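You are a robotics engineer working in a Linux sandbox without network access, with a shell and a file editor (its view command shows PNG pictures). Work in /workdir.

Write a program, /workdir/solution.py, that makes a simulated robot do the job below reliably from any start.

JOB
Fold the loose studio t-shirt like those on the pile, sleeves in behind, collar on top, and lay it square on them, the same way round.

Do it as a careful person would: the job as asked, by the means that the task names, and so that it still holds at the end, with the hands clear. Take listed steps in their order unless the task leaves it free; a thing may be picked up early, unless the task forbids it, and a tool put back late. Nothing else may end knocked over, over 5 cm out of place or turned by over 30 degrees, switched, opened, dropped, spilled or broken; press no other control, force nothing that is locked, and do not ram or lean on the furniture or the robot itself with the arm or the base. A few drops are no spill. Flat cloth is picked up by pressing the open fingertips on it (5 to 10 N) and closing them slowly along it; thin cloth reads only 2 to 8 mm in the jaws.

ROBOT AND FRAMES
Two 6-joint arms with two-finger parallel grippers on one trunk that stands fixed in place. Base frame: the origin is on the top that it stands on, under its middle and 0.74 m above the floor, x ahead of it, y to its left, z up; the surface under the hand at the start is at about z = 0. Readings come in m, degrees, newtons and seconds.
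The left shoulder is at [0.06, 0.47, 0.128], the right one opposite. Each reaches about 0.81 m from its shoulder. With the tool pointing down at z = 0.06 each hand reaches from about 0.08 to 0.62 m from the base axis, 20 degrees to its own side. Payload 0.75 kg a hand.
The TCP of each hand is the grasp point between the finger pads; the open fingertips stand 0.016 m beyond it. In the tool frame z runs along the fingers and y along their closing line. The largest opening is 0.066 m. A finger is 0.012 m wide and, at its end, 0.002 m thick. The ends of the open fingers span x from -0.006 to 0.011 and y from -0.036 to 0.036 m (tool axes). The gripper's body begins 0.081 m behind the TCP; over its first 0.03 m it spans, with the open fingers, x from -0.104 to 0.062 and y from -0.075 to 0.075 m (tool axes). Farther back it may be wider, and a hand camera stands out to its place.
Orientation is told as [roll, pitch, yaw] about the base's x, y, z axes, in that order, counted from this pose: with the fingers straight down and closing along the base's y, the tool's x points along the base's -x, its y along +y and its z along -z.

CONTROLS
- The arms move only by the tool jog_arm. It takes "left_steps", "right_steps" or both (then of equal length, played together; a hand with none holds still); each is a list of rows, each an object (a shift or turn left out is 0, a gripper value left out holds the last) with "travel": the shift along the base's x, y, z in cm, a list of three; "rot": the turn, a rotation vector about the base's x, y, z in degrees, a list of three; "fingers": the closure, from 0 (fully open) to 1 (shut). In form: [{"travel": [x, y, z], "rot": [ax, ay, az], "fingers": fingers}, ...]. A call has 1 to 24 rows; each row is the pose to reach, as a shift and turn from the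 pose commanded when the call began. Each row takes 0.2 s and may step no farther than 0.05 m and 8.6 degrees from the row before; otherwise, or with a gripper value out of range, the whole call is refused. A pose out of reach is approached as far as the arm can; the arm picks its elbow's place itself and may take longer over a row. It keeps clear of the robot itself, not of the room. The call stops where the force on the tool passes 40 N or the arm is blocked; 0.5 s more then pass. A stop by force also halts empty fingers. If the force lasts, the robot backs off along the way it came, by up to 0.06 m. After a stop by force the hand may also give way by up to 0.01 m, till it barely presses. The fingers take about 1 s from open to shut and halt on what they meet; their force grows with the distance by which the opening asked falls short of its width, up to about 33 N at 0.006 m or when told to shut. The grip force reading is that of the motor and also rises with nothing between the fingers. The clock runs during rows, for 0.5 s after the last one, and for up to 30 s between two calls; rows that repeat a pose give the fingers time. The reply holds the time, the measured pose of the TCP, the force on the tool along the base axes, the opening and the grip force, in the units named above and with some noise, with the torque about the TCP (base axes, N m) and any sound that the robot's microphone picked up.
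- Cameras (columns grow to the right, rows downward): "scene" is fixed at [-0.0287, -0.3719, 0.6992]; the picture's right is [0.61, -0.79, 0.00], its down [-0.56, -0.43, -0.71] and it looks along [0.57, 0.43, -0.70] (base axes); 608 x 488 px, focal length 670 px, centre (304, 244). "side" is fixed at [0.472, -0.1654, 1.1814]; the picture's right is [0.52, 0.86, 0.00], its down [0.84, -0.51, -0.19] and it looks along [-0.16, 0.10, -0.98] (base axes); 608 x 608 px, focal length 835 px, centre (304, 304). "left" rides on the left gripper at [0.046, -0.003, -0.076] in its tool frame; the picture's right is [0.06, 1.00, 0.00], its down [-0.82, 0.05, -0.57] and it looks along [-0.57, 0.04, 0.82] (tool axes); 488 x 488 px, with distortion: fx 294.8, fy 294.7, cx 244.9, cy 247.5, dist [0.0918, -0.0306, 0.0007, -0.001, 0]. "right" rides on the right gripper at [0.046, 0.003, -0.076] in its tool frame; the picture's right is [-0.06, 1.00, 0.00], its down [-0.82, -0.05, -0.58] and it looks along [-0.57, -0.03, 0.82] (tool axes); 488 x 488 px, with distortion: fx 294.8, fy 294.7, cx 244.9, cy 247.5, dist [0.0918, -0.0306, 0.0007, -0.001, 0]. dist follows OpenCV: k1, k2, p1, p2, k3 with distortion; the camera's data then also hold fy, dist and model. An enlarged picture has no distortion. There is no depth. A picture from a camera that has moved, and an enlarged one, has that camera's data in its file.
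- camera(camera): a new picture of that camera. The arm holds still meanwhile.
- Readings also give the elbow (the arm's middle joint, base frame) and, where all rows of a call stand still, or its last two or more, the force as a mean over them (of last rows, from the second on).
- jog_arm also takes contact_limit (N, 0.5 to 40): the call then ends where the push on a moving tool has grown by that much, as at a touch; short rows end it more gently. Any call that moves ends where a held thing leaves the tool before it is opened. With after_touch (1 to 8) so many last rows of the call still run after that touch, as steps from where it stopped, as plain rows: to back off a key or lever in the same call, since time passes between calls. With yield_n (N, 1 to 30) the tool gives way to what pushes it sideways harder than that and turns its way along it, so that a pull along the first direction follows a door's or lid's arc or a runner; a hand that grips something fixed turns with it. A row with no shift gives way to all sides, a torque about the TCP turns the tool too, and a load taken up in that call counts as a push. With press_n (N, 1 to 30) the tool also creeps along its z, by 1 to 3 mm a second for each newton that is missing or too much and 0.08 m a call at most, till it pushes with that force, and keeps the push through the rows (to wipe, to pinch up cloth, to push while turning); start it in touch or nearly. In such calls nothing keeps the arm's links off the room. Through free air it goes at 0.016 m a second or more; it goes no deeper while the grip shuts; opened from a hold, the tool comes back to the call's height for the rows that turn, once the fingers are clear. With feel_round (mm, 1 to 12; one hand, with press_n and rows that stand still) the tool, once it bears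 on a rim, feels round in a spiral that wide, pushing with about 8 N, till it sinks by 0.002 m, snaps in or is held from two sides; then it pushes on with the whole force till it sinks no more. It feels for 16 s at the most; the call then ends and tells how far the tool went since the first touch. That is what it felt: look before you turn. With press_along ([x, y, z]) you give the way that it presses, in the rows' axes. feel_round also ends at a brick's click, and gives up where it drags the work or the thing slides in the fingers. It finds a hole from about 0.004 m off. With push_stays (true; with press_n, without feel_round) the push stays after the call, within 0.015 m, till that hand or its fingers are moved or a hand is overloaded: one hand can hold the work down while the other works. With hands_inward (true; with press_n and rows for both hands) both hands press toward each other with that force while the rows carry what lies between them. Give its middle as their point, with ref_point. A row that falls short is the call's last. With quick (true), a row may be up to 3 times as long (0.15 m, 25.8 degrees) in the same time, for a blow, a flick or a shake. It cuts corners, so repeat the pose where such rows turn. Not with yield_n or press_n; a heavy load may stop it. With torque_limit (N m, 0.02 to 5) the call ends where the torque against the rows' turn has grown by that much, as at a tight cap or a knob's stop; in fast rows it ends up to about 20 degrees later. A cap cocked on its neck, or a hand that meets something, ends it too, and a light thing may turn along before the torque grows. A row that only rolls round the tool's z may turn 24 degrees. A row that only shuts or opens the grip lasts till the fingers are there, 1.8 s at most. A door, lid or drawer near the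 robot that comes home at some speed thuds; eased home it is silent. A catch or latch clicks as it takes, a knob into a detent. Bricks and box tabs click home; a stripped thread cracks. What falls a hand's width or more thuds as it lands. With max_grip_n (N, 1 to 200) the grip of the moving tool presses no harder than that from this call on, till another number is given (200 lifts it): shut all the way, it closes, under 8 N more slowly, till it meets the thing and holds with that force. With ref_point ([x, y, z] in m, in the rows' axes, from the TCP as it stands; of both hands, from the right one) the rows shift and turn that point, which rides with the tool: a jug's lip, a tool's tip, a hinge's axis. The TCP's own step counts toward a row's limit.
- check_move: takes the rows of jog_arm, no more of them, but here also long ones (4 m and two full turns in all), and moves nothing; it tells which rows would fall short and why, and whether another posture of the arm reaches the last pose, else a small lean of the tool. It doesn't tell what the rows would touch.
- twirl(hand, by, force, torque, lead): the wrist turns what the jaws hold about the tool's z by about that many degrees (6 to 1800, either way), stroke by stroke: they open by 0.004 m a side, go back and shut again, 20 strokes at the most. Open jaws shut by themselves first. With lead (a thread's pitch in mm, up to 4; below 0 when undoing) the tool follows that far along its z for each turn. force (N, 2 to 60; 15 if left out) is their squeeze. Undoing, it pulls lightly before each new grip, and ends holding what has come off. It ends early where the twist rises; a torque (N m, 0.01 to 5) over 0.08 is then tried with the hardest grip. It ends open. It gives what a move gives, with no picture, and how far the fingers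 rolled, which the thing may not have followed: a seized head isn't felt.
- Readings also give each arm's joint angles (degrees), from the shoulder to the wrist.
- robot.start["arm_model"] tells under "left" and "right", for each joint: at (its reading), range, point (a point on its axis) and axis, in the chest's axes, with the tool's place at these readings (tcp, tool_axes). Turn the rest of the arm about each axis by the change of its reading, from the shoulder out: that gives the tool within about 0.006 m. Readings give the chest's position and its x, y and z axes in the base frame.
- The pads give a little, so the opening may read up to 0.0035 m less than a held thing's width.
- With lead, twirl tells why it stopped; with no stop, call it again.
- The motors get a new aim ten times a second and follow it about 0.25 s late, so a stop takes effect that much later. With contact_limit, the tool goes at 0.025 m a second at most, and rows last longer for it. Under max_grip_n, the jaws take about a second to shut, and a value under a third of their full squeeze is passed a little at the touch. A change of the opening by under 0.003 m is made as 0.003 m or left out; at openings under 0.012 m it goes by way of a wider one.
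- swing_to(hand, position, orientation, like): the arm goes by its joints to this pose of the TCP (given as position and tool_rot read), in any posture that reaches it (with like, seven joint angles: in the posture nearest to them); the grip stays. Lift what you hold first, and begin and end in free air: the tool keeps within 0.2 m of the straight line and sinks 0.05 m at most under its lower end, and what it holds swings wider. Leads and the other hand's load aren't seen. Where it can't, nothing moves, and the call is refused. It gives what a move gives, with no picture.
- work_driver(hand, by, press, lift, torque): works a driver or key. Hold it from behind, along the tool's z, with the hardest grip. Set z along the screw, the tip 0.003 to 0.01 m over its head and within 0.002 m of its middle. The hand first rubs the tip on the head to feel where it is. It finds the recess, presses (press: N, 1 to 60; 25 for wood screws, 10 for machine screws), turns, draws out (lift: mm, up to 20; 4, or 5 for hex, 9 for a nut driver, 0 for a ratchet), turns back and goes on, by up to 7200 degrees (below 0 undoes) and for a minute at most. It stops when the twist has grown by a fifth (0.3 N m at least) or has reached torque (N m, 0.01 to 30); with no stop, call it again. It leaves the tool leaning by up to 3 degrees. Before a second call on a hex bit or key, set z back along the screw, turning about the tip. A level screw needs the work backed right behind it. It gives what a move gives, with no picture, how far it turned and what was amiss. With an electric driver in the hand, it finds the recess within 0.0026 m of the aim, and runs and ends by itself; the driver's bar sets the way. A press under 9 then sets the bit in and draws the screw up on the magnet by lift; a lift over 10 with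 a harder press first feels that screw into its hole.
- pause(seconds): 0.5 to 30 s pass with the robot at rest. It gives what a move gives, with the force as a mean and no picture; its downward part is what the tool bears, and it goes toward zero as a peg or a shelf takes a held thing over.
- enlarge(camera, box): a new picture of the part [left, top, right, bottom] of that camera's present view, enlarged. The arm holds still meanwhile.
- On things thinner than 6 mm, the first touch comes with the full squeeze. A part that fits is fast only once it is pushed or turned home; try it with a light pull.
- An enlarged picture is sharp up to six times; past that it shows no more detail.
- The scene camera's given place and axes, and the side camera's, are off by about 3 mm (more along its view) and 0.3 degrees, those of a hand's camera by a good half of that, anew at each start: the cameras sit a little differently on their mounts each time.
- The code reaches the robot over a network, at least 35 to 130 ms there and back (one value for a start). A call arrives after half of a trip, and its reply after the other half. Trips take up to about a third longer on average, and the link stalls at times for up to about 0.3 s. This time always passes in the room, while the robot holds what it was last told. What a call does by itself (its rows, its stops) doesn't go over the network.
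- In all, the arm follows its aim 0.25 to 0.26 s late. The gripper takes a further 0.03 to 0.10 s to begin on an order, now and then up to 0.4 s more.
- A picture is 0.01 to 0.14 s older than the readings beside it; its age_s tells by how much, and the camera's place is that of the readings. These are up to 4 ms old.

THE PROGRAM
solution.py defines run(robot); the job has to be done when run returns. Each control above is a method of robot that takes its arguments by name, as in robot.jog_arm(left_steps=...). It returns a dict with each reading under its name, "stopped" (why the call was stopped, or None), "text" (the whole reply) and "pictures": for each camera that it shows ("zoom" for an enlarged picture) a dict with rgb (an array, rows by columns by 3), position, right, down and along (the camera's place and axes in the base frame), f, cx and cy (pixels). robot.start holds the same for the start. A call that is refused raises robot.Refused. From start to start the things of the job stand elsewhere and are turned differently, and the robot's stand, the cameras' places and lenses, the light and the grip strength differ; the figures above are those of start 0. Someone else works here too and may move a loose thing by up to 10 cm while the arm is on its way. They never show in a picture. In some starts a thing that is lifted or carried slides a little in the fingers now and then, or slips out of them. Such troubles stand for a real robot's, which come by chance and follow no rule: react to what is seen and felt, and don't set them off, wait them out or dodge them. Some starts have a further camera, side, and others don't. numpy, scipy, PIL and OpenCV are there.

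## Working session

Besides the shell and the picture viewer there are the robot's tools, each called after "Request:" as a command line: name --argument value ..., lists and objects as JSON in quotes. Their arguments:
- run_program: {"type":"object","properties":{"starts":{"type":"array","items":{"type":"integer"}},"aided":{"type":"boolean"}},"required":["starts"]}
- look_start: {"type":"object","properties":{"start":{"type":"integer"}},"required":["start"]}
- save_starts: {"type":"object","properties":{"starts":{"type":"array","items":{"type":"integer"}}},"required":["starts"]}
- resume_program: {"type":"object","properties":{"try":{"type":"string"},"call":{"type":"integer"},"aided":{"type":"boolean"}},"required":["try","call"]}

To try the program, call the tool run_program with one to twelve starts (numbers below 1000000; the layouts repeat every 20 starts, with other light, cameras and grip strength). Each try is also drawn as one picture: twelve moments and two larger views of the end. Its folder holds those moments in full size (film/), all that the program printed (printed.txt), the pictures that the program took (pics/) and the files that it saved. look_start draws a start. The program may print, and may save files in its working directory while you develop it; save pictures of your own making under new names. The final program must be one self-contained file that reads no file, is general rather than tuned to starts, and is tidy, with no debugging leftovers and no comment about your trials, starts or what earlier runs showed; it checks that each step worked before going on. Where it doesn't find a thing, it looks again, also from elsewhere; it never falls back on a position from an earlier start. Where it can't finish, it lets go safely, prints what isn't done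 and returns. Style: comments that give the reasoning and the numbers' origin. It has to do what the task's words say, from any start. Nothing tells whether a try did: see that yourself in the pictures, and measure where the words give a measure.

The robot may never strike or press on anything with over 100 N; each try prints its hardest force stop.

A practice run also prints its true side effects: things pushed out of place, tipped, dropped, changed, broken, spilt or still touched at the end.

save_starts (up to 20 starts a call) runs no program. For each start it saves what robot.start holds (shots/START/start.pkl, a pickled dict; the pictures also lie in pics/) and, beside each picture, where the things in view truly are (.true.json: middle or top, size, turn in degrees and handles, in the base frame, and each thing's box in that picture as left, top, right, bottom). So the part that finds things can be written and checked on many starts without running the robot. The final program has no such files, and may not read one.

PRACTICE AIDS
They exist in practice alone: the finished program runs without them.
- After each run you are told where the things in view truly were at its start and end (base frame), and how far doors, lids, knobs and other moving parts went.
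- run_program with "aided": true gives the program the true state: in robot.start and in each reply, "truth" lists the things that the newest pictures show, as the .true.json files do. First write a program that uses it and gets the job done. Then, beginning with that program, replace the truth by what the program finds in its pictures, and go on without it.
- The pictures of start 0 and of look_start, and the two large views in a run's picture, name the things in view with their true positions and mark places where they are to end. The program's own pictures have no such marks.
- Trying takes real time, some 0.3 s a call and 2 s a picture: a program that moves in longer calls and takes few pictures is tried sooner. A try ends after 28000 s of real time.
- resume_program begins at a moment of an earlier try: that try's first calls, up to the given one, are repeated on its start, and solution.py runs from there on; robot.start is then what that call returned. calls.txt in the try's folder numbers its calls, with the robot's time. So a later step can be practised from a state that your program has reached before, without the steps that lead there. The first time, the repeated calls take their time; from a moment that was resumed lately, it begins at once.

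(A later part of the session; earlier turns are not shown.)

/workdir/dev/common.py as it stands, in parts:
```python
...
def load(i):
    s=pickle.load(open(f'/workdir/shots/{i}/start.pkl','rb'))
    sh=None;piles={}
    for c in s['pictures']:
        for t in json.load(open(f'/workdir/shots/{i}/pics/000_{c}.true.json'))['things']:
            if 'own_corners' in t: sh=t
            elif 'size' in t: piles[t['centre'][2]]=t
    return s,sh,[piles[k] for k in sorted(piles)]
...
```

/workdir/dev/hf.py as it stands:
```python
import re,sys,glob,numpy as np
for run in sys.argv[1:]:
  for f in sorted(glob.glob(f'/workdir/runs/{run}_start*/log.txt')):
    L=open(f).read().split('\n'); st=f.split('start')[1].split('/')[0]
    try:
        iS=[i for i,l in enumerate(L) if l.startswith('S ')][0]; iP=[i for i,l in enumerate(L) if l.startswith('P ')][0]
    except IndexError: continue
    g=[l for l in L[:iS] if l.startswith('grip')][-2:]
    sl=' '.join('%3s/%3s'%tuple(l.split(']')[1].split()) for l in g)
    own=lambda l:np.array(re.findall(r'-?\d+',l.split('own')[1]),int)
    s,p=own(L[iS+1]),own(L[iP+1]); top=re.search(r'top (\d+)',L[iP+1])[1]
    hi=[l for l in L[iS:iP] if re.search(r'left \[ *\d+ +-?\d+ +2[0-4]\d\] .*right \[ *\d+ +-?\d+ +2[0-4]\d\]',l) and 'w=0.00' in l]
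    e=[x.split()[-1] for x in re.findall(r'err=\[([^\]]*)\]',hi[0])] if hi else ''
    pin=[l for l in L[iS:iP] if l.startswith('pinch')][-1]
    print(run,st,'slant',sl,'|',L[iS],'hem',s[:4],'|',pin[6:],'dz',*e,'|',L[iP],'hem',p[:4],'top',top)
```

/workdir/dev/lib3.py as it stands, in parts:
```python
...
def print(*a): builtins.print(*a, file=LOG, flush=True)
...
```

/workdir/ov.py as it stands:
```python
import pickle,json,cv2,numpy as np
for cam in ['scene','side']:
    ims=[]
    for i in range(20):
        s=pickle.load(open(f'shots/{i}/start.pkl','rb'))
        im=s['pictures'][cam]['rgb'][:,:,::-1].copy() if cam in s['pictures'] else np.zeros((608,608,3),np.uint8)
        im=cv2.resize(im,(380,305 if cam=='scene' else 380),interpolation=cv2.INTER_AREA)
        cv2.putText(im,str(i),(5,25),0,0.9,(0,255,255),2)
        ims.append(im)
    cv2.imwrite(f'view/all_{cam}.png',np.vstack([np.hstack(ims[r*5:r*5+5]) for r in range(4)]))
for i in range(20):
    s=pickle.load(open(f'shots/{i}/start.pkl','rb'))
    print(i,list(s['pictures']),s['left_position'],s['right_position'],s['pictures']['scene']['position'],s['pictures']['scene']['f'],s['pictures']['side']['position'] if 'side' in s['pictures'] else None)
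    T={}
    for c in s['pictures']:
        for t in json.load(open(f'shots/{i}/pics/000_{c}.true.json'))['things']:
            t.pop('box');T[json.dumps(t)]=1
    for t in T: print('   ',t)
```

Request:
run_program --starts '[429,433,439,425,446,438,430,431,449,422,453,445]' --aided true

```text
start 429: the program ran to its end; ended at 141 s after 93 calls; force stops 0; side effects: none; picture: runs/028_start429/film.png
truly, at the start (base frame, m): blue studio t-shirt middle [0.426, -0.149, 0.002], its own corners (two of the hem, then the upper outer ends) [[0.196, -0.039, 0.002], [0.252, -0.335, 0.002], [0.568, -0.357, 0.003], [0.482, 0.096, 0.003]], the middle of its top edge [0.603, -0.116, 0.002], 100% lying open; folded blue t-shirt middle [0.37, 0.262, 0.03], turned -85.0 degrees; folded blue t-shirt middle [0.377, 0.257, 0.01], turned -87.0 degrees
truly, at the end (base frame, m): blue studio t-shirt middle [0.362, 0.244, 0.054], its own corners (two of the hem, then the upper outer ends) [[0.449, 0.278, 0.047], [0.457, 0.211, 0.045], [0.371, 0.312, 0.059], [0.387, 0.211, 0.054]], the middle of its top edge [0.463, 0.253, 0.042], 24% lying open; folded blue t-shirt middle [0.37, 0.262, 0.03], turned -85.0 degrees; folded blue t-shirt middle [0.377, 0.257, 0.01], turned -87.0 degrees
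path 1
pinch 0.0024 0.0035
pinch 0.0042 0.0035
S 387 136
pinch 0.0084 0.0088
P 183 152
pinch 0.0084
seen [-91  98  85 -89]
seen [-96 100  87 -89]

start 433: the program ran to its end; ended at 142 s after 93 calls; force stops 0; side effects: none; picture: runs/028_start433/film.png
truly, at the start (base frame, m): blue studio t-shirt middle [0.398, -0.153, 0.002], its own corners (two of the hem, then the upper outer ends) [[0.187, -0.01, 0.002], [0.199, -0.311, 0.002], [0.507, -0.379, 0.003], [0.49, 0.081, 0.003]], the middle of its top edge [0.578, -0.146, 0.002], 100% lying open; folded blue t-shirt middle [0.223, 0.242, 0.03], turned -113.0 degrees; folded blue t-shirt middle [0.222, 0.233, 0.01], turned -116.0 degrees
truly, at the end (base frame, m): blue studio t-shirt middle [0.203, 0.237, 0.053], its own corners (two of the hem, then the upper outer ends) [[0.298, 0.247, 0.046], [0.269, 0.18, 0.049], [0.261, 0.249, 0.05], [0.232, 0.18, 0.056]], the middle of its top edge [0.292, 0.198, 0.042], 27% lying open; folded blue t-shirt middle [0.223, 0.242, 0.03], turned -113.0 degrees; folded blue t-shirt middle [0.222, 0.233, 0.01], turned -116.0 degrees
path 1
pinch 0.0023 0.0082
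pinch 0.0038 0.0036
S 386 147
pinch 0.0061 0.0065
P 183 172
pinch 0.0069
seen [-82  82  81 -96]
seen [-84  83  80 -95]

start 439: the program ran to its end; ended at 140 s after 91 calls; force stops 0; side effects: none; picture: runs/028_start439/film.png
truly, at the start (base frame, m): blue studio t-shirt middle [0.433, -0.141, 0.002], its own corners (two of the hem, then the upper outer ends) [[0.216, -0.007, 0.002], [0.241, -0.307, 0.002], [0.552, -0.362, 0.003], [0.515, 0.097, 0.003]], the middle of its top edge [0.612, -0.126, 0.002], 100% lying open; folded blue t-shirt middle [0.299, 0.262, 0.03], turned -84.0 degrees; folded blue t-shirt middle [0.306, 0.259, 0.01], turned -87.0 degrees
truly, at the end (base frame, m): blue studio t-shirt middle [0.295, 0.258, 0.053], its own corners (two of the hem, then the upper outer ends) [[0.366, 0.305, 0.043], [0.366, 0.232, 0.045], [0.332, 0.296, 0.049], [0.358, 0.233, 0.054]], the middle of its top edge [0.398, 0.297, 0.04], 30% lying open; folded blue t-shirt middle [0.299, 0.262, 0.03], turned -84.0 degrees; folded blue t-shirt middle [0.306, 0.259, 0.01], turned -87.0 degrees
path 1
pinch 0.0029 0.0056
NOTE 29.4 None ["left hand out of reach, approached as far as the arm can: row 1 (row 1: the arm can't take that pose from this posture; short by 0.0 m and 3.0 degre
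pinch 0.003 0.0032
S 380 146
pinch 0.0065 0.0076
P 196 174
pinch 0.0083
seen [-85  99  85 -95]
seen [-86  99  87 -94]

start 425: the program ran to its end; ended at 117 s after 72 calls; force stops 0; side effects: none; picture: runs/028_start425/film.png
truly, at the start (base frame, m): blue studio t-shirt middle [0.42, -0.084, 0.002], its own corners (two of the hem, then the upper outer ends) [[0.2, 0.045, 0.002], [0.232, -0.255, 0.002], [0.544, -0.302, 0.003], [0.496, 0.156, 0.003]], the middle of its top edge [0.599, -0.065, 0.002], 100% lying open; folded blue t-shirt middle [0.248, 0.261, 0.03], turned -86.0 degrees; folded blue t-shirt middle [0.255, 0.255, 0.01], turned -89.0 degrees
truly, at the end (base frame, m): blue studio t-shirt middle [0.239, 0.26, 0.054], its own corners (two of the hem, then the upper outer ends) [[0.317, 0.295, 0.044], [0.32, 0.233, 0.046], [0.274, 0.296, 0.052], [0.305, 0.223, 0.055]], the middle of its top edge [0.339, 0.251, 0.043], 26% lying open; folded blue t-shirt middle [0.248, 0.261, 0.03], turned -86.0 degrees; folded blue t-shirt middle [0.255, 0.255, 0.01], turned -89.0 degrees
path 1
pinch 0.0039 0.0039
S 388 154
pinch 0.0081 0.0066
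P 188 168
pinch 0.0093
seen [-83  91  80 -83]
seen [-82  91  79 -85]

start 446: the program ran to its end; ended at 120 s after 72 calls; force stops 0; side effects: none; picture: runs/028_start446/film.png
truly, at the start (base frame, m): blue studio t-shirt middle [0.32, -0.099, 0.002], its own corners (two of the hem, then the upper outer ends) [[0.107, 0.04, 0.002], [0.124, -0.261, 0.003], [0.434, -0.323, 0.003], [0.407, 0.137, 0.003]], the middle of its top edge [0.5, -0.088, 0.002], 100% lying open; folded blue t-shirt middle [0.148, 0.265, 0.03], turned -81.0 degrees; folded blue t-shirt middle [0.155, 0.263, 0.01], turned -84.0 degrees
truly, at the end (base frame, m): blue studio t-shirt middle [0.15, 0.275, 0.052], its own corners (two of the hem, then the upper outer ends) [[0.221, 0.32, 0.042], [0.236, 0.241, 0.045], [0.174, 0.327, 0.06], [0.212, 0.25, 0.057]], the middle of its top edge [0.256, 0.283, 0.038], 28% lying open; folded blue t-shirt middle [0.148, 0.265, 0.03], turned -81.0 degrees; folded blue t-shirt middle [0.155, 0.263, 0.01], turned -84.0 degrees
path 1
pinch 0.0043 0.0039
S 381 156
pinch 0.0068 0.0065
P 185 168
pinch 0.0088
seen [-88  92  78 -84]
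seen [-88  92  86 -85]

start 438: the program ran to its end; ended at 147 s after 91 calls; force stops 0; side effects: none; picture: runs/028_start438/film.png
truly, at the start (base frame, m): blue studio t-shirt middle [0.457, -0.147, 0.002], its own corners (two of the hem, then the upper outer ends) [[0.243, -0.009, 0.002], [0.262, -0.31, 0.002], [0.572, -0.37, 0.003], [0.543, 0.089, 0.003]], the middle of its top edge [0.637, -0.135, 0.002], 100% lying open; folded blue t-shirt middle [0.277, 0.237, 0.03], turned -95.0 degrees; folded blue t-shirt middle [0.282, 0.23, 0.01], turned -97.0 degrees
truly, at the end (base frame, m): blue studio t-shirt middle [0.267, 0.235, 0.054], its own corners (two of the hem, then the upper outer ends) [[0.369, 0.266, 0.048], [0.344, 0.182, 0.049], [0.311, 0.269, 0.051], [0.307, 0.18, 0.062]], the middle of its top edge [0.364, 0.25, 0.048], 27% lying open; folded blue t-shirt middle [0.277, 0.237, 0.03], turned -95.0 degrees; folded blue t-shirt middle [0.282, 0.23, 0.01], turned -97.0 degrees
path 1
pinch 0.0022 0.0031
pinch 0.0037 0.0035
S 382 147
pinch 0.0068 0.0064
P 185 168
pinch 0.0084
seen [-86  87  80 -98]
seen [-86  89  86 -97]

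start 430: the program ran to its end; ended at 140 s after 93 calls; force stops 0; side effects: none; picture: runs/028_start430/film.png
truly, at the start (base frame, m): blue studio t-shirt middle [0.42, -0.146, 0.002], its own corners (two of the hem, then the upper outer ends) [[0.193, -0.032, 0.002], [0.242, -0.328, 0.002], [0.557, -0.357, 0.003], [0.481, 0.097, 0.003]], the middle of its top edge [0.597, -0.116, 0.002], 100% lying open; folded blue t-shirt middle [0.24, 0.257, 0.03], turned -55.0 degrees; folded blue t-shirt middle [0.247, 0.251, 0.01], turned -58.0 degrees
truly, at the end (base frame, m): blue studio t-shirt middle [0.24, 0.24, 0.053], its own corners (two of the hem, then the upper outer ends) [[0.282, 0.352, 0.048], [0.341, 0.233, 0.046], [0.244, 0.296, 0.05], [0.289, 0.211, 0.054]], the middle of its top edge [0.32, 0.305, 0.042], 28% lying open; folded blue t-shirt middle [0.243, 0.253, 0.03], turned -55.0 degrees; folded blue t-shirt middle [0.25, 0.247, 0.01], turned -58.0 degrees
path 0
pinch 0.0026 0.0034
pinch 0.0035 0.0042
S 384 145
pinch 0.0059 0.0056
P 184 165
NOTE 114.0 stopped in row 7 (left hand): the held thing left the tool; the commanded pose i []
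pinch 0.0091
seen [-91  95  80 -98]
seen [-91  93  81 -97]

start 431: the program ran to its end; ended at 146 s after 93 calls; force stops 0; side effects: none; picture: runs/028_start431/film.png
truly, at the start (base frame, m): blue studio t-shirt middle [0.427, -0.15, 0.002], its own corners (two of the hem, then the upper outer ends) [[0.212, -0.014, 0.002], [0.233, -0.314, 0.003], [0.544, -0.372, 0.003], [0.512, 0.087, 0.003]], the middle of its top edge [0.607, -0.137, 0.002], 100% lying open; folded blue t-shirt middle [0.325, 0.23, 0.03], turned -65.0 degrees; folded blue t-shirt middle [0.332, 0.229, 0.01], turned -67.0 degrees
truly, at the end (base frame, m): blue studio t-shirt middle [0.318, 0.221, 0.053], its own corners (two of the hem, then the upper outer ends) [[0.375, 0.308, 0.043], [0.404, 0.222, 0.046], [0.356, 0.252, 0.046], [0.388, 0.229, 0.05]], the middle of its top edge [0.406, 0.271, 0.042], 29% lying open; folded blue t-shirt middle [0.325, 0.23, 0.03], turned -65.0 degrees; folded blue t-shirt middle [0.332, 0.229, 0.01], turned -67.0 degrees
path 0
pinch 0.0029 0.0063
pinch 0.0032 0.0039
S 384 151
pinch 0.0079 0.0067
P 194 176
pinch 0.0085
seen [-86  97  92 -94]
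seen [-87  94  92 -94]

start 449: the program ran to its end; ended at 148 s after 105 calls; force stops 0; side effects: none; picture: runs/028_start449/film.png
truly, at the start (base frame, m): blue studio t-shirt middle [0.426, -0.149, 0.002], its own corners (two of the hem, then the upper outer ends) [[0.196, -0.039, 0.002], [0.252, -0.335, 0.002], [0.568, -0.357, 0.003], [0.482, 0.096, 0.003]], the middle of its top edge [0.603, -0.116, 0.002], 100% lying open; folded blue t-shirt middle [0.37, 0.262, 0.03], turned -85.0 degrees; folded blue t-shirt middle [0.377, 0.257, 0.01], turned -87.0 degrees
truly, at the end (base frame, m): blue studio t-shirt middle [0.379, 0.277, 0.055], its own corners (two of the hem, then the upper outer ends) [[0.445, 0.334, 0.042], [0.437, 0.226, 0.042], [0.438, 0.283, 0.042], [0.446, 0.263, 0.052]], the middle of its top edge [0.475, 0.297, 0.038], 28% lying open; folded blue t-shirt middle [0.37, 0.266, 0.03], turned -85.0 degrees; folded blue t-shirt middle [0.377, 0.261, 0.01], turned -88.0 degrees
path 0
pinch 0.0028 0.0038
pinch 0.0036 0.0043
S 380 146
pinch 0.0074 0.007
P 181 175
pinch 0.0082
seen [ -91  105   87 -107]
NOTE 128.5 stopped in row 8 (left hand): the held thing left the tool; the commanded pose i []
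pinch 0.0085
seen [-90 110 114 -78]

start 422: the program ran to its end; ended at 119 s after 72 calls; force stops 0; side effects: none; picture: runs/028_start422/film.png
truly, at the start (base frame, m): blue studio t-shirt middle [0.302, -0.11, 0.002], its own corners (two of the hem, then the upper outer ends) [[0.106, 0.053, 0.002], [0.088, -0.248, 0.002], [0.388, -0.346, 0.003], [0.417, 0.113, 0.003]], the middle of its top edge [0.482, -0.121, 0.002], 100% lying open; folded blue t-shirt middle [0.308, 0.332, 0.03], turned -111.0 degrees; folded blue t-shirt middle [0.307, 0.323, 0.01], turned -113.0 degrees
truly, at the end (base frame, m): blue studio t-shirt middle [0.29, 0.329, 0.054], its own corners (two of the hem, then the upper outer ends) [[0.381, 0.362, 0.042], [0.345, 0.271, 0.045], [0.335, 0.323, 0.046], [0.343, 0.29, 0.047]], the middle of its top edge [0.387, 0.287, 0.043], 29% lying open; folded blue t-shirt middle [0.308, 0.332, 0.03], turned -111.0 degrees; folded blue t-shirt middle [0.307, 0.323, 0.01], turned -113.0 degrees
path 0
pinch 0.0029 0.0036
S 377 153
pinch 0.0068 0.0058
P 190 179
pinch 0.0086
seen [-99  84  98 -96]
seen [-99  85  95 -97]

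start 453: the program ran to its end; ended at 141 s after 93 calls; force stops 0; side effects: none; picture: runs/028_start453/film.png
truly, at the start (base frame, m): blue studio t-shirt middle [0.398, -0.153, 0.002], its own corners (two of the hem, then the upper outer ends) [[0.187, -0.01, 0.002], [0.199, -0.311, 0.002], [0.507, -0.379, 0.003], [0.49, 0.081, 0.003]], the middle of its top edge [0.578, -0.146, 0.002], 100% lying open; folded blue t-shirt middle [0.223, 0.242, 0.03], turned -113.0 degrees; folded blue t-shirt middle [0.222, 0.233, 0.01], turned -116.0 degrees
truly, at the end (base frame, m): blue studio t-shirt middle [0.206, 0.232, 0.047], its own corners (two of the hem, then the upper outer ends) [[0.297, 0.217, 0.05], [0.263, 0.15, 0.029], [0.248, 0.209, 0.047], [0.235, 0.185, 0.049]], the middle of its top edge [0.299, 0.206, 0.049], 28% lying open; folded blue t-shirt middle [0.21, 0.301, 0.03], turned -115.0 degrees; folded blue t-shirt middle [0.221, 0.237, 0.01], turned -116.0 degrees
path 0
pinch 0.0033 0.0037
pinch 0.0041 0.0041
S 385 154
pinch 0.0074 0.0067
P 192 182
NOTE 109.7 stopped in row 6 (left hand): the held thing left the tool; the commanded pose i []
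pinch 0.0078
seen [-129   86  108 -110]
seen [-128   87  107 -110]
Not done: the shirt lies 2.9 cm over the edge of the pile

start 445: the program ran to its end; ended at 116 s after 70 calls; force stops 0; side effects: none; picture: runs/028_start445/film.png
truly, at the start (base frame, m): blue studio t-shirt middle [0.42, -0.084, 0.002], its own corners (two of the hem, then the upper outer ends) [[0.2, 0.045, 0.002], [0.232, -0.255, 0.002], [0.544, -0.302, 0.003], [0.496, 0.156, 0.003]], the middle of its top edge [0.599, -0.065, 0.002], 100% lying open; folded blue t-shirt middle [0.248, 0.261, 0.03], turned -86.0 degrees; folded blue t-shirt middle [0.255, 0.255, 0.01], turned -89.0 degrees
truly, at the end (base frame, m): blue studio t-shirt middle [0.242, 0.254, 0.054], its own corners (two of the hem, then the upper outer ends) [[0.312, 0.314, 0.042], [0.324, 0.229, 0.046], [0.289, 0.291, 0.047], [0.287, 0.198, 0.057]], the middle of its top edge [0.343, 0.264, 0.042], 28% lying open; folded blue t-shirt middle [0.248, 0.261, 0.03], turned -86.0 degrees; folded blue t-shirt middle [0.255, 0.255, 0.01], turned -89.0 degrees; measuring jug middle [0.538, -0.72, 0.243], turned -90.0 degrees
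path 0
pinch 0.0035 0.0041
S 383 154
pinch 0.007 0.0064
P 189 165
pinch 0.0104
seen [-92  80  81 -90]
seen [-92  79  80 -90]
```

```bash
cd /workdir/dev; grep -A30 "^P " ../runs/028_start453/log.txt | cut -c1-210; python3 - <<'E'
import pickle
D=pickle.load(open('/workdir/runs/028_start453/dump.pkl','rb'))
for d in D:
    print(d['tag'],d['camera'],round(d['clock'],1),[t['centre'] for t in d['truth'] or [] if t['name'].startswith('folded')])
E
python3 hf2.py 028; python3 hf.py 028 | cut -c1-150
```

```text
P 192 182
    (343 -50) -11.9 L 192 W 182 top 50 box [-92  71][-92 -88][ 77 -84][86 87] own [94 40][ 75 -53][38 -8][ 42 -33] neck [96 11]
t=100.1 left [226 252 320] err=[0 2 1] w=0.0659 q=[ 43. -10.  81.  11. 113.  81.] right [ 300 -330  220] err=[-2  1  3] w=0.0655 q=[ 30. -12. 102.   1.  95.  -7.]
agree 1.00 [('left', 1.0)]
pile (215 244) -23.4 L 185 W 172 err [-8 -1] -0.4
t=102.7 left [319   9 186] err=[ 3 -2  0] w=0.0659 q=[61. 35. 44. -0. 95. 48.]
t=103.8 left [319   9  81] err=[ 1 -1  5] w=0.0659 q=[61. 35. 63. -1. 77. 47.]
agree 0.97 [('scene', 0.92), ('side', 0.98)]
agree 1.00 [('scene', 0.0), ('side', 0.0)]
t=104.9 left [319   9  46] err=[ 0  0 -1] w=0.0659 q=[61. 36. 68. -1. 70. 47.]
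t=105.6 left [319   9  18] err=[1 0 0] w=0.0659 q=[61. 38. 71. -1. 66. 46.]
NOTE 109.7 stopped in row 6 (left hand): the held thing left the tool; the commanded pose i []
pinch 0.0078
   tips [-2 -6  5]
t=116.2 left [317   3  46] err=[ 2 -1 11] w=0.007 q=[61. 39. 62. -0. 76. 46.]
t=119.0 left [198 285  60] err=[ 0  0 -5] w=0.007 q=[ 51. -11. 134.   1.  61.  23.]
t=121.0 left [194 305  70] err=[-1  2 -6] w=0.05 q=[ 48. -11. 133.   1.  68.  21.]
t=122.0 left [194 305 120] err=[-1  3 -9] w=0.05 q=[ 48. -11. 124.  -0.  84.  23.]
t=125.1 left [ 14 228 302] err=[6 3 3] w=0.0659 q=[120. -12.  89. -29. 116. 114.] right [ 300 -330  220] err=[ 2  0 -4] w=0.0655 q=[ 30. -12. 103.   1.  93.  -7.]
seen [-129   86  108 -110]
    pile err [ 29 -49] 1.6 truly moved [-35  49] -2 in true pile frame: top 96 box [-45  24][ -60 -137][ 101 -153][85 32] own [114 -39][ 112 -113][ 74 -66][ 72 -92] neck [123 -49]
grip [215 244  41] 0 0
t=128.2 left [268 265 141] err=[-5 -4 -1] w=0.05 q=[ 47. -11. 115.  -4.  74.  22.]
t=138.8 left [236 192 101] err=[ 0  1 -1] w=0.05 q=[ 59.   0. 112.  -4.  69.  33.]
t=141.2 left [ 14 228 302] err=[ 6  1 -2] w=0.0659 q=[120. -12.  90. -28. 115. 114.] right [ 300 -330  220] err=[ 0 -1  0] w=0.0655 q=[ 30. -12. 102.   1.  94.  -7.]
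seen [-128   87  107 -110]
    pile err [ 29 -49] 1.6 truly moved [-35  49] -2 in true pile frame: top 72 box [-51  27][ -64 -138][ 101 -152][102  28] own [114 -39][ 112 -114][ 73 -67][ 72 -95] neck [121 -48]
find_shirt left 2.2 [[0.223, 0.242, 0.03], [0.222, 0.233, 0.01]]
find_shirt scene 2.2 [[0.223, 0.242, 0.03], [0.222, 0.233, 0.01]]
find_shirt side 2.2 [[0.223, 0.242, 0.03], [0.222, 0.233, 0.01]]
find_shirt right 4.3 [[0.223, 0.242, 0.03], [0.222, 0.233, 0.01]]
find_shirt left 4.3 [[0.223, 0.242, 0.03], [0.222, 0.233, 0.01]]
find_pile left 8.6 [[0.223, 0.242, 0.03], [0.222, 0.233, 0.01]]
find_pile left 9.8 [[0.223, 0.242, 0.03], [0.222, 0.233, 0.01]]
take scene 14.4 [[0.222, 0.233, 0.01], [0.223, 0.242, 0.03]]
take side 14.4 [[0.222, 0.233, 0.01], [0.223, 0.242, 0.03]]
find_shirt left 30.4 [[0.223, 0.242, 0.03], [0.222, 0.233, 0.01]]
find_shirt scene 30.4 [[0.223, 0.242, 0.03], [0.222, 0.233, 0.01]]
find_shirt side 30.4 [[0.223, 0.242, 0.03], [0.222, 0.233, 0.01]]
find_shirt right 32.6 [[0.223, 0.242, 0.03], [0.222, 0.233, 0.01]]
find_shirt left 32.6 [[0.223, 0.242, 0.03], [0.222, 0.233, 0.01]]
take scene 36.9 [[0.222, 0.233, 0.01], [0.223, 0.242, 0.03]]
take side 36.9 [[0.222, 0.233, 0.01], [0.223, 0.242, 0.03]]
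strip right 67.1 [[0.223, 0.242, 0.03], [0.222, 0.233, 0.01]]
take scene 71.1 [[0.222, 0.233, 0.01], [0.223, 0.242, 0.03]]
take side 71.1 [[0.222, 0.233, 0.01], [0.223, 0.242, 0.03]]
packet right 97.4 [[0.223, 0.242, 0.03], [0.222, 0.233, 0.01]]
find_pile left 100.1 [[0.223, 0.242, 0.03], [0.222, 0.233, 0.01]]
take scene 103.8 [[0.222, 0.233, 0.01], [0.223, 0.242, 0.03]]
take side 103.8 [[0.222, 0.233, 0.01], [0.223, 0.242, 0.03]]
inspect left 125.1 [[0.21, 0.301, 0.03], [0.221, 0.237, 0.01]]
inspect left 141.2 [[0.21, 0.301, 0.03], [0.221, 0.237, 0.01]]
028 422 path 0       z 223 S 377 153 hem [-185 -183] nk 192 | P 190 179 hem [78 65] nk 101 hem-nk -29 top 46
028 425 path 1       z 215 S 388 154 hem [-193 -194] nk 182 | P 188 168 hem [62 68] nk 86 hem-nk -21 top 41
028 429 path 1       z 215 S 387 136 hem [-195 -193] nk 182 | P 183 152 hem [77 83] nk 89 hem-nk -9 top 39
028 430 path 0       z 223 S 384 145 hem [-187 -182] nk 189 | P 184 165 hem [95 74] nk 97 hem-nk -12 top 43
028 431 path 0       z 223 S 384 151 hem [-194 -193] nk 184 | P 194 176 hem [79 68] nk 93 hem-nk -19 top 42
028 433 path 1       z 215 S 386 147 hem [-186 -189] nk 190 | P 183 172 hem [84 68] nk 94 hem-nk -18 top 45
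028 438 path 1       z 215 S 382 147 hem [-192 -191] nk 174 | P 185 168 hem [89 67] nk 87 hem-nk -9 top 45
028 439 path 1       z 215 S 380 146 hem [-186 -176] nk 192 | P 196 174 hem [74 58] nk 102 hem-nk -36 top 42
028 445 path 0       z 223 S 383 154 hem [-195 -192] nk 180 | P 189 165 hem [73 73] nk 93 hem-nk -20 top 44
028 446 path 1       z 215 S 381 156 hem [-183 -190] nk 188 | P 185 168 hem [74 66] nk 98 hem-nk -28 top 43
028 449 path 0       z 223 S 380 146 hem [-188 -177] nk 194 | P 181 175 hem [53 36] nk 99 hem-nk -54 top 47
028 453 path 0       z 223 S 385 154 hem [-195 -185] nk 186 | P 192 182 hem [94 75] nk 96 hem-nk -11 top 50
028 422 slant   0/-12   0/  8 | S 377 153 hem [-185   19 -183  -15] | 0.0068 0.0058 dz 0 3 | P 190 179 hem [ 78  68  65 -37] top 46
028 425 slant   0/  0  20/ 36 | S 388 154 hem [-193   17 -194  -15] | 0.0081 0.0066 dz 4 1 | P 188 168 hem [ 62  36  68 -29] top 41
028 429 slant   0/  0  15/ 32 | S 387 136 hem [-195   -5 -193  -12] | 0.0084 0.0088 dz 4 1 | P 183 152 hem [ 77  15  83 -42] top 39
028 430 slant   0/  0   5/ 32 | S 384 145 hem [-187   29 -182  -11] | 0.0059 0.0056 dz 4 0 | P 184 165 hem [ 95  61  74 -61] top 43
028 431 slant   0/  0  10/ 32 | S 384 151 hem [-194   13 -193  -19] | 0.0079 0.0067 dz 2 4 | P 194 176 hem [ 79  54  68 -31] top 42
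028 433 slant   0/  0   0/ 28 | S 386 147 hem [-186   12 -189   -7] | 0.0061 0.0065 dz 1 -1 | P 183 172 hem [ 84  47  68 -25] top 45
028 438 slant   0/  0  35/ 32 | S 382 147 hem [-192    3 -191   -5] | 0.0068 0.0064 dz 2 1 | P 185 168 hem [ 89  30  67 -45] top 45
028 439 slant   0/  0  20/ 32 | S 380 146 hem [-186   14 -176   -5] | 0.0065 0.0076 dz 2 2 | P 196 174 hem [ 74  32  58 -42] top 42
028 445 slant   0/  0  30/ 32 | S 383 154 hem [-195   20 -192  -19] | 0.007 0.0064 dz 3 -1 | P 189 165 hem [ 73  45  73 -28] top 44
028 446 slant   0/-12   0/ 16 | S 381 156 hem [-183   14 -190  -16] | 0.0068 0.0065 dz 0 3 | P 185 168 hem [ 74  29  66 -46] top 43
028 449 slant   0/  0   5/ 32 | S 380 146 hem [-188    9 -177   -6] | 0.0074 0.007 dz 3 1 | P 181 175 hem [ 53  32  36 -36] top 47
028 453 slant   0/  0   0/ 32 | S 385 154 hem [-195   15 -185  -15] | 0.0074 0.0067 dz 2 2 | P 192 182 hem [ 94  40  75 -53] top 50
```

View /workdir/runs/028_start453/film.png

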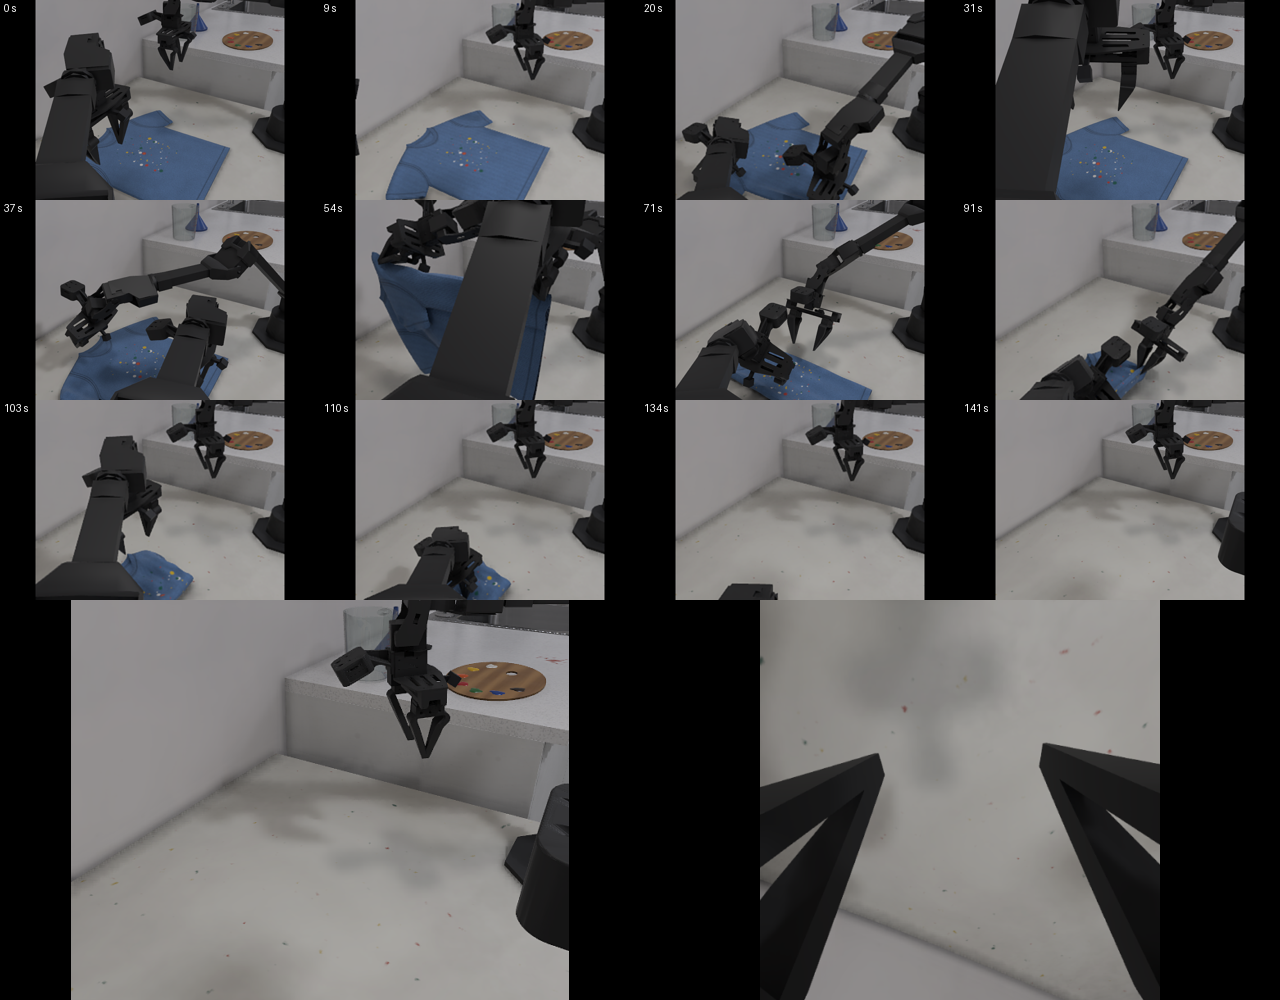

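```bash
cd /workdir/dev; python3 ov.py 028 429,433,439,425,446,438,430,431,449,422,453,445 0.15 right:packet0:0.34,-0.05,0.02 left:inspect0:P 2>/dev/null; grep -A40 "^P " ../runs/028_start449/log.txt | cut -c1-200 | sed -n '12,32p'; for f in /workdir/runs/02[5-8]_*/log.txt; do echo -n "$(echo $f | sed 's/.*start//; s/.log.txt//' | tr -d /):$(grep -m1 -o 'truly moved \[[^]]*\]' $f | cut -c13- | tr -s ' ') "; done
```

```text
pinch 0.0082
   tips [-2 -5  1]
t=109.7 left [341   4  46] err=[ 0  4 -7] w=0.0074 q=[56. 41. 60.  4. 77. 59.]
t=112.4 left [374 295  60] err=[ 1 -1  2] w=0.0074 q=[ 25.   6. 112.   7.  59.  30.]
t=114.8 left [373 315  70] err=[-3 -1 -3] w=0.0504 q=[ 22.   5. 112.   7.  62.  27.]
t=115.8 left [373 315 120] err=[-1  0 -1] w=0.0504 q=[ 22.   1. 106.   7.  72.  28.]
t=118.2 left [320 351 355] err=[ 1  1 -2] w=0.066 q=[ 20.  -9.  71.   7. 115. -40.] right [ 300 -330  220] err=[ 1 -1 -4] w=0.066 q=[ 30. -14. 103.   0.  93.  -9.]
seen [ -91  105   87 -107]
    pile err [-7 -1] 0.1 truly moved [0 0] 0 in true pile frame: top 93 box [72 82][-81  59][-79 -92][ 95 -83] own [67 46][ 59 -64][58 -5][ 69 -31] neck [100   3]
grip [379 309  47] 0 0
t=120.7 left [379 309 187] err=[-1  0  5] w=0.066 q=[22. -2. 95.  7. 84. 29.]
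t=121.7 left [379 309 122] err=[-1 -2  0] w=0.066 q=[ 23.   1. 106.   7.  71.  28.]
t=122.4 left [379 309  87] err=[2 1 0] w=0.066 q=[ 22.   4. 110.   8.  64.  27.]
t=123.2 left [379 309  59] err=[0 1 0] w=0.066 q=[ 22.   6. 113.   7.  58.  27.]
NOTE 128.5 stopped in row 8 (left hand): the held thing left the tool; the commanded pose i []
pinch 0.0085
   tips [ -1 -10  -4]
t=130.6 left [378 299  87] err=[3 3 3] w=0.0082 q=[ 24.   5. 107.   6.  68.  30.]
t=131.6 left [380 299  60] err=[ 0 -1  2] w=0.0082 q=[ 24.   6. 111.   6.  60.  29.]
t=133.5 left [379 319  70] err=[-1 -1 -1] w=0.0502 q=[ 22.   5. 111.   6.  63.  27.]
t=134.5 left [379 319 127] err=[0 0 2] w=0.0502 q=[ 21.   1. 104.   6.  75.  28.]
320:[0 0] 321:[0 0] 323:[0 0] 327:[0 0] 330:[0 0] 331:[0 0] 332:[0 0] 333:[0 0] 338:[0 0] 340:[0 0] 347:[0 0] 352:[0 0] 360:[0 0] 361:[0 0] 363:[0 0] 364:[0 0] 366:[0 0] 367:[0 0] 372:[0 0] 375:[0 0] 377:[0 0] 380:[0 0] 387:[0 2] 392:[0 0] 402:[0 0] 405:[0 0] 406:[0 0] 408:[0 0] 409:[0 0] 410:[0 0] 411:[0 0] 413:[0 0] 414:[0 0] 416:[0 0] 418:[0 0] 419:[0 0] 422:[0 0] 425:[0 0] 429:[0 0] 430:[ 0 -5] 431:[0 0] 433:[0 0] 438:[0 0] 439:[0 0] 445:[0 0] 446:[0 0] 449:[0 0] 453:[-35 49] 
```

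View /workdir/view/m.png

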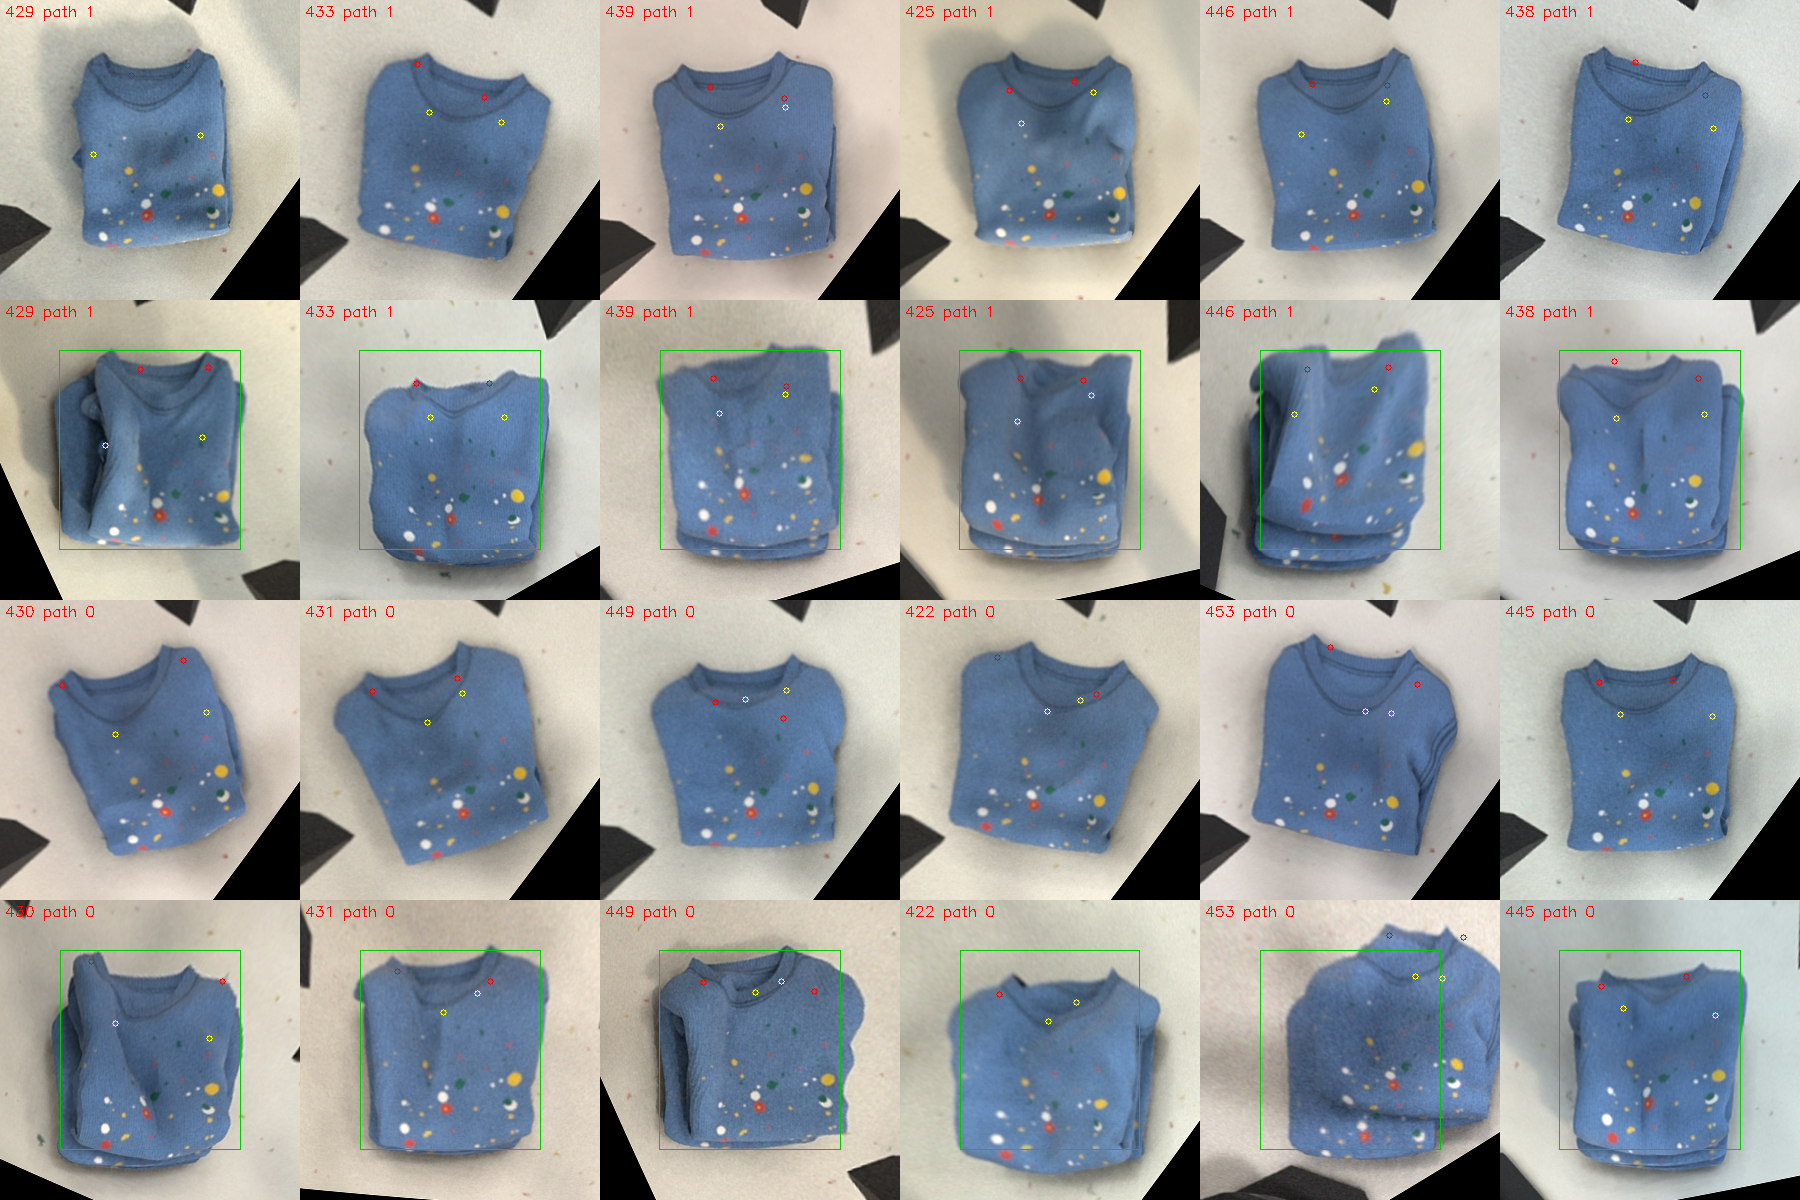

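```bash
cd /workdir/dev; python3 st.py 028 2>/dev/null; for s in 026_start360 026_start380 026_start367 026_start372 028_start429 028_start433 028_start439 028_start438 028_start430 028_start431 028_start449 028_start453; do echo $s $(grep "^shirt" ../runs/$s/log.txt | tail -1 | sed 's/box.*own//; s/\[-\?[0-9 .-]*\.[0-9 .-]*\]//g') $(grep -m1 "^S " ../runs/$s/log.txt); done
```

```text
422 path 0         S 79/-77 77/-80 81/-75 nk  -3 top 25 | P L190 82/-81 90/-87 98/-96 nk 101  -4 hem 78 65 top 46 | F -122..81 -106..102
425 path 1         S 77/-83 71/-83 70/-77 nk  -9 top 23 | P L188 78/-81 82/-82 89/-86 nk 86 -17 hem 62 68 top 41 | F -107..102 -79..90
429 path 1         S 65/-73 61/-77 62/-72 nk -12 top 28 | P L183 74/-75 75/-75 74/-76 nk 89 -10 hem 77 83 top 39 | F -100..101 -95..89
430 path 0         S 77/-75 71/-74 73/-73 nk  -3 top 29 | P L184 80/-70 83/-83 85/-80 nk 97  -4 hem 95 74 top 43 | F -116..98 -93..96
431 path 0         S 75/-80 72/-82 72/-72 nk   0 top 24 | P L194 77/-81 85/-87 98/-93 nk 93   5 hem 79 68 top 42 | F -102..101 -98..94
433 path 1         S 74/-76 73/-78 73/-76 nk  -8 top 24 | P L183 76/-83 85/-84 89/-89 nk 94  -5 hem 84 68 top 45 | F -112..82 -96..85
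438 path 1         S 74/-74 73/-77 71/-74 nk  10 top 26 | P L185 80/-81 83/-86 85/-80 nk 87  12 hem 89 67 top 45 | F -105..97 -90..97
439 path 1         S 77/-73 75/-76 77/-72 nk  12 top 28 | P L196 84/-84 86/-88 90/-88 nk 102  15 hem 74 58 top 42 | F -108..105 -92..94
445 path 0         S 75/-85 69/-84 66/-75 nk  -2 top 24 | P L189 77/-80 79/-82 85/-87 nk 93   2 hem 73 73 top 44 | F -117..88 -95..80
446 path 1         S 78/-80 77/-82 76/-72 nk -12 top 23 | P L185 82/-81 82/-84 87/-78 nk 98  -6 hem 74 66 top 43 | F -115..118 -76..93
449 path 0         S 75/-71 75/-77 74/-71 nk  -3 top 25 | P L181 72/-84 84/-87 95/-94 nk 99   1 hem 53 36 top 47 | F -98..107 -89..108
453 path 0         S 76/-78 75/-84 73/-77 nk   4 top 28 | P L192 84/-87 90/-90 95/-93 nk 96  11 hem 94 75 top 50 | F -106..127 -134..65
026_start360 shirt (404 -93) 16.7 L 398 W 464 top 18 [-199 125][-202 -145][ 102 -228][100 214] neck [183 2] S 389 149
026_start380 shirt (404 -97) 15.5 L 395 W 467 top 15 [-199 133][-204 -145][ 102 -228][105 216] neck [181 2] S 386 132
026_start367 shirt (386 -127) 4.4 L 395 W 467 top 23 [-198 133][-203 -147][ 104 -227][104 212] neck [181 3] S 386 144
026_start372 shirt (346 -121) 5.6 L 396 W 468 top 15 [-193 144][-200 -151][ 106 -232][100 216] neck [185 -2] S 386 147
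028_start429 shirt (410 -95) 11.3 L 393 W 467 top 18 [-197 136][-201 -150][ 104 -232][101 211] neck [182 -2] S 387 136
028_start433 shirt (381 -113) 1.6 L 396 W 469 top 13 [-192 145][-198 -149][ 109 -231][111 217] neck [186 -1] S 386 147
028_start439 shirt (414 -98) 4.3 L 396 W 469 top 18 [-194 145][-193 -151][ 114 -227][ 98 221] neck [188 3] S 380 146
028_start438 shirt (439 -106) 1.2 L 395 W 466 top 19 [-198 139][-203 -150][ 103 -228][106 199] neck [180 2] S 382 147
028_start430 shirt (396 -98) 9.0 L 393 W 465 top 18 [-190 135][-194 -155][ 112 -234][100 193] neck [189 -5] S 384 145
028_start431 shirt (413 -106) 3.3 L 396 W 468 top 15 [-198 140][-199 -151][ 108 -230][104 218] neck [184 0] S 384 151
028_start449 shirt (399 -105) 8.7 L 391 W 463 top 16 [-192 135][-195 -153][ 112 -232][112 215] neck [188 -3] S 380 146
028_start453 shirt (383 -109) 1.2 L 395 W 467 top 16 [-197 143][-199 -149][ 108 -227][107 197] neck [184 3] S 385 154
```

```bash
cd /workdir/dev; cp j1.py j1_028.py; cp m1.py m1_028.py; cp p1.py p1_028.py; python3 - <<'E'
import numpy as np
SWING = {
    'left': [(0.018, 0.297), (-0.062, 0.217), (-0.117, 0.162), (-0.152, 0.127), (-0.119, 0.122),
             (-0.073, 0.097), (-0.037, 0.072), (0.003, 0.05), (0.039, 0.034), (0.07, 0.016)],
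    'right': [(0.018, 0.297), (-0.062, 0.217), (-0.107, 0.172), (-0.132, 0.147), (-0.099, 0.143),
              (-0.058, 0.121), (-0.022, 0.102), (0.013, 0.072), (0.044, 0.042), (0.07, 0.016)]}
n=np.array([0.002,0.007])
less = [(0, 0), (0, 0), (0.5, 0.5), (1, 1), (1.15, 0.85), (1.35, 0.65), (1.5, 0.5), (1.7, 0.3), (1.85, 0.15), (2, 0)]
taut = 0.035 * np.array([1, 0.6, 0.25] + [0] * 7)
low = np.array([0, 0, 0, 0, 0, 0.012, 0.024, 0.017, 0.008, 0])
sw=np.array([np.array(p) - np.outer(n, d) + [1.5*np.mean(n)+t,0] - [[0,l],[0,0]] for p,d,t,l in zip(zip(*SWING.values()),less,taut,low)])
for k in (0,1): print([tuple(float(x) for x in r) for r in sw[:,k].round(3)])
E
```

```text
[(0.06, 0.297), (-0.034, 0.217), (-0.103, 0.161), (-0.147, 0.125), (-0.115, 0.12), (-0.069, 0.084), (-0.033, 0.047), (0.006, 0.032), (0.042, 0.026), (0.073, 0.016)]
[(0.06, 0.297), (-0.034, 0.217), (-0.095, 0.168), (-0.132, 0.14), (-0.1, 0.137), (-0.061, 0.116), (-0.026, 0.098), (0.008, 0.07), (0.038, 0.041), (0.063, 0.016)]
```

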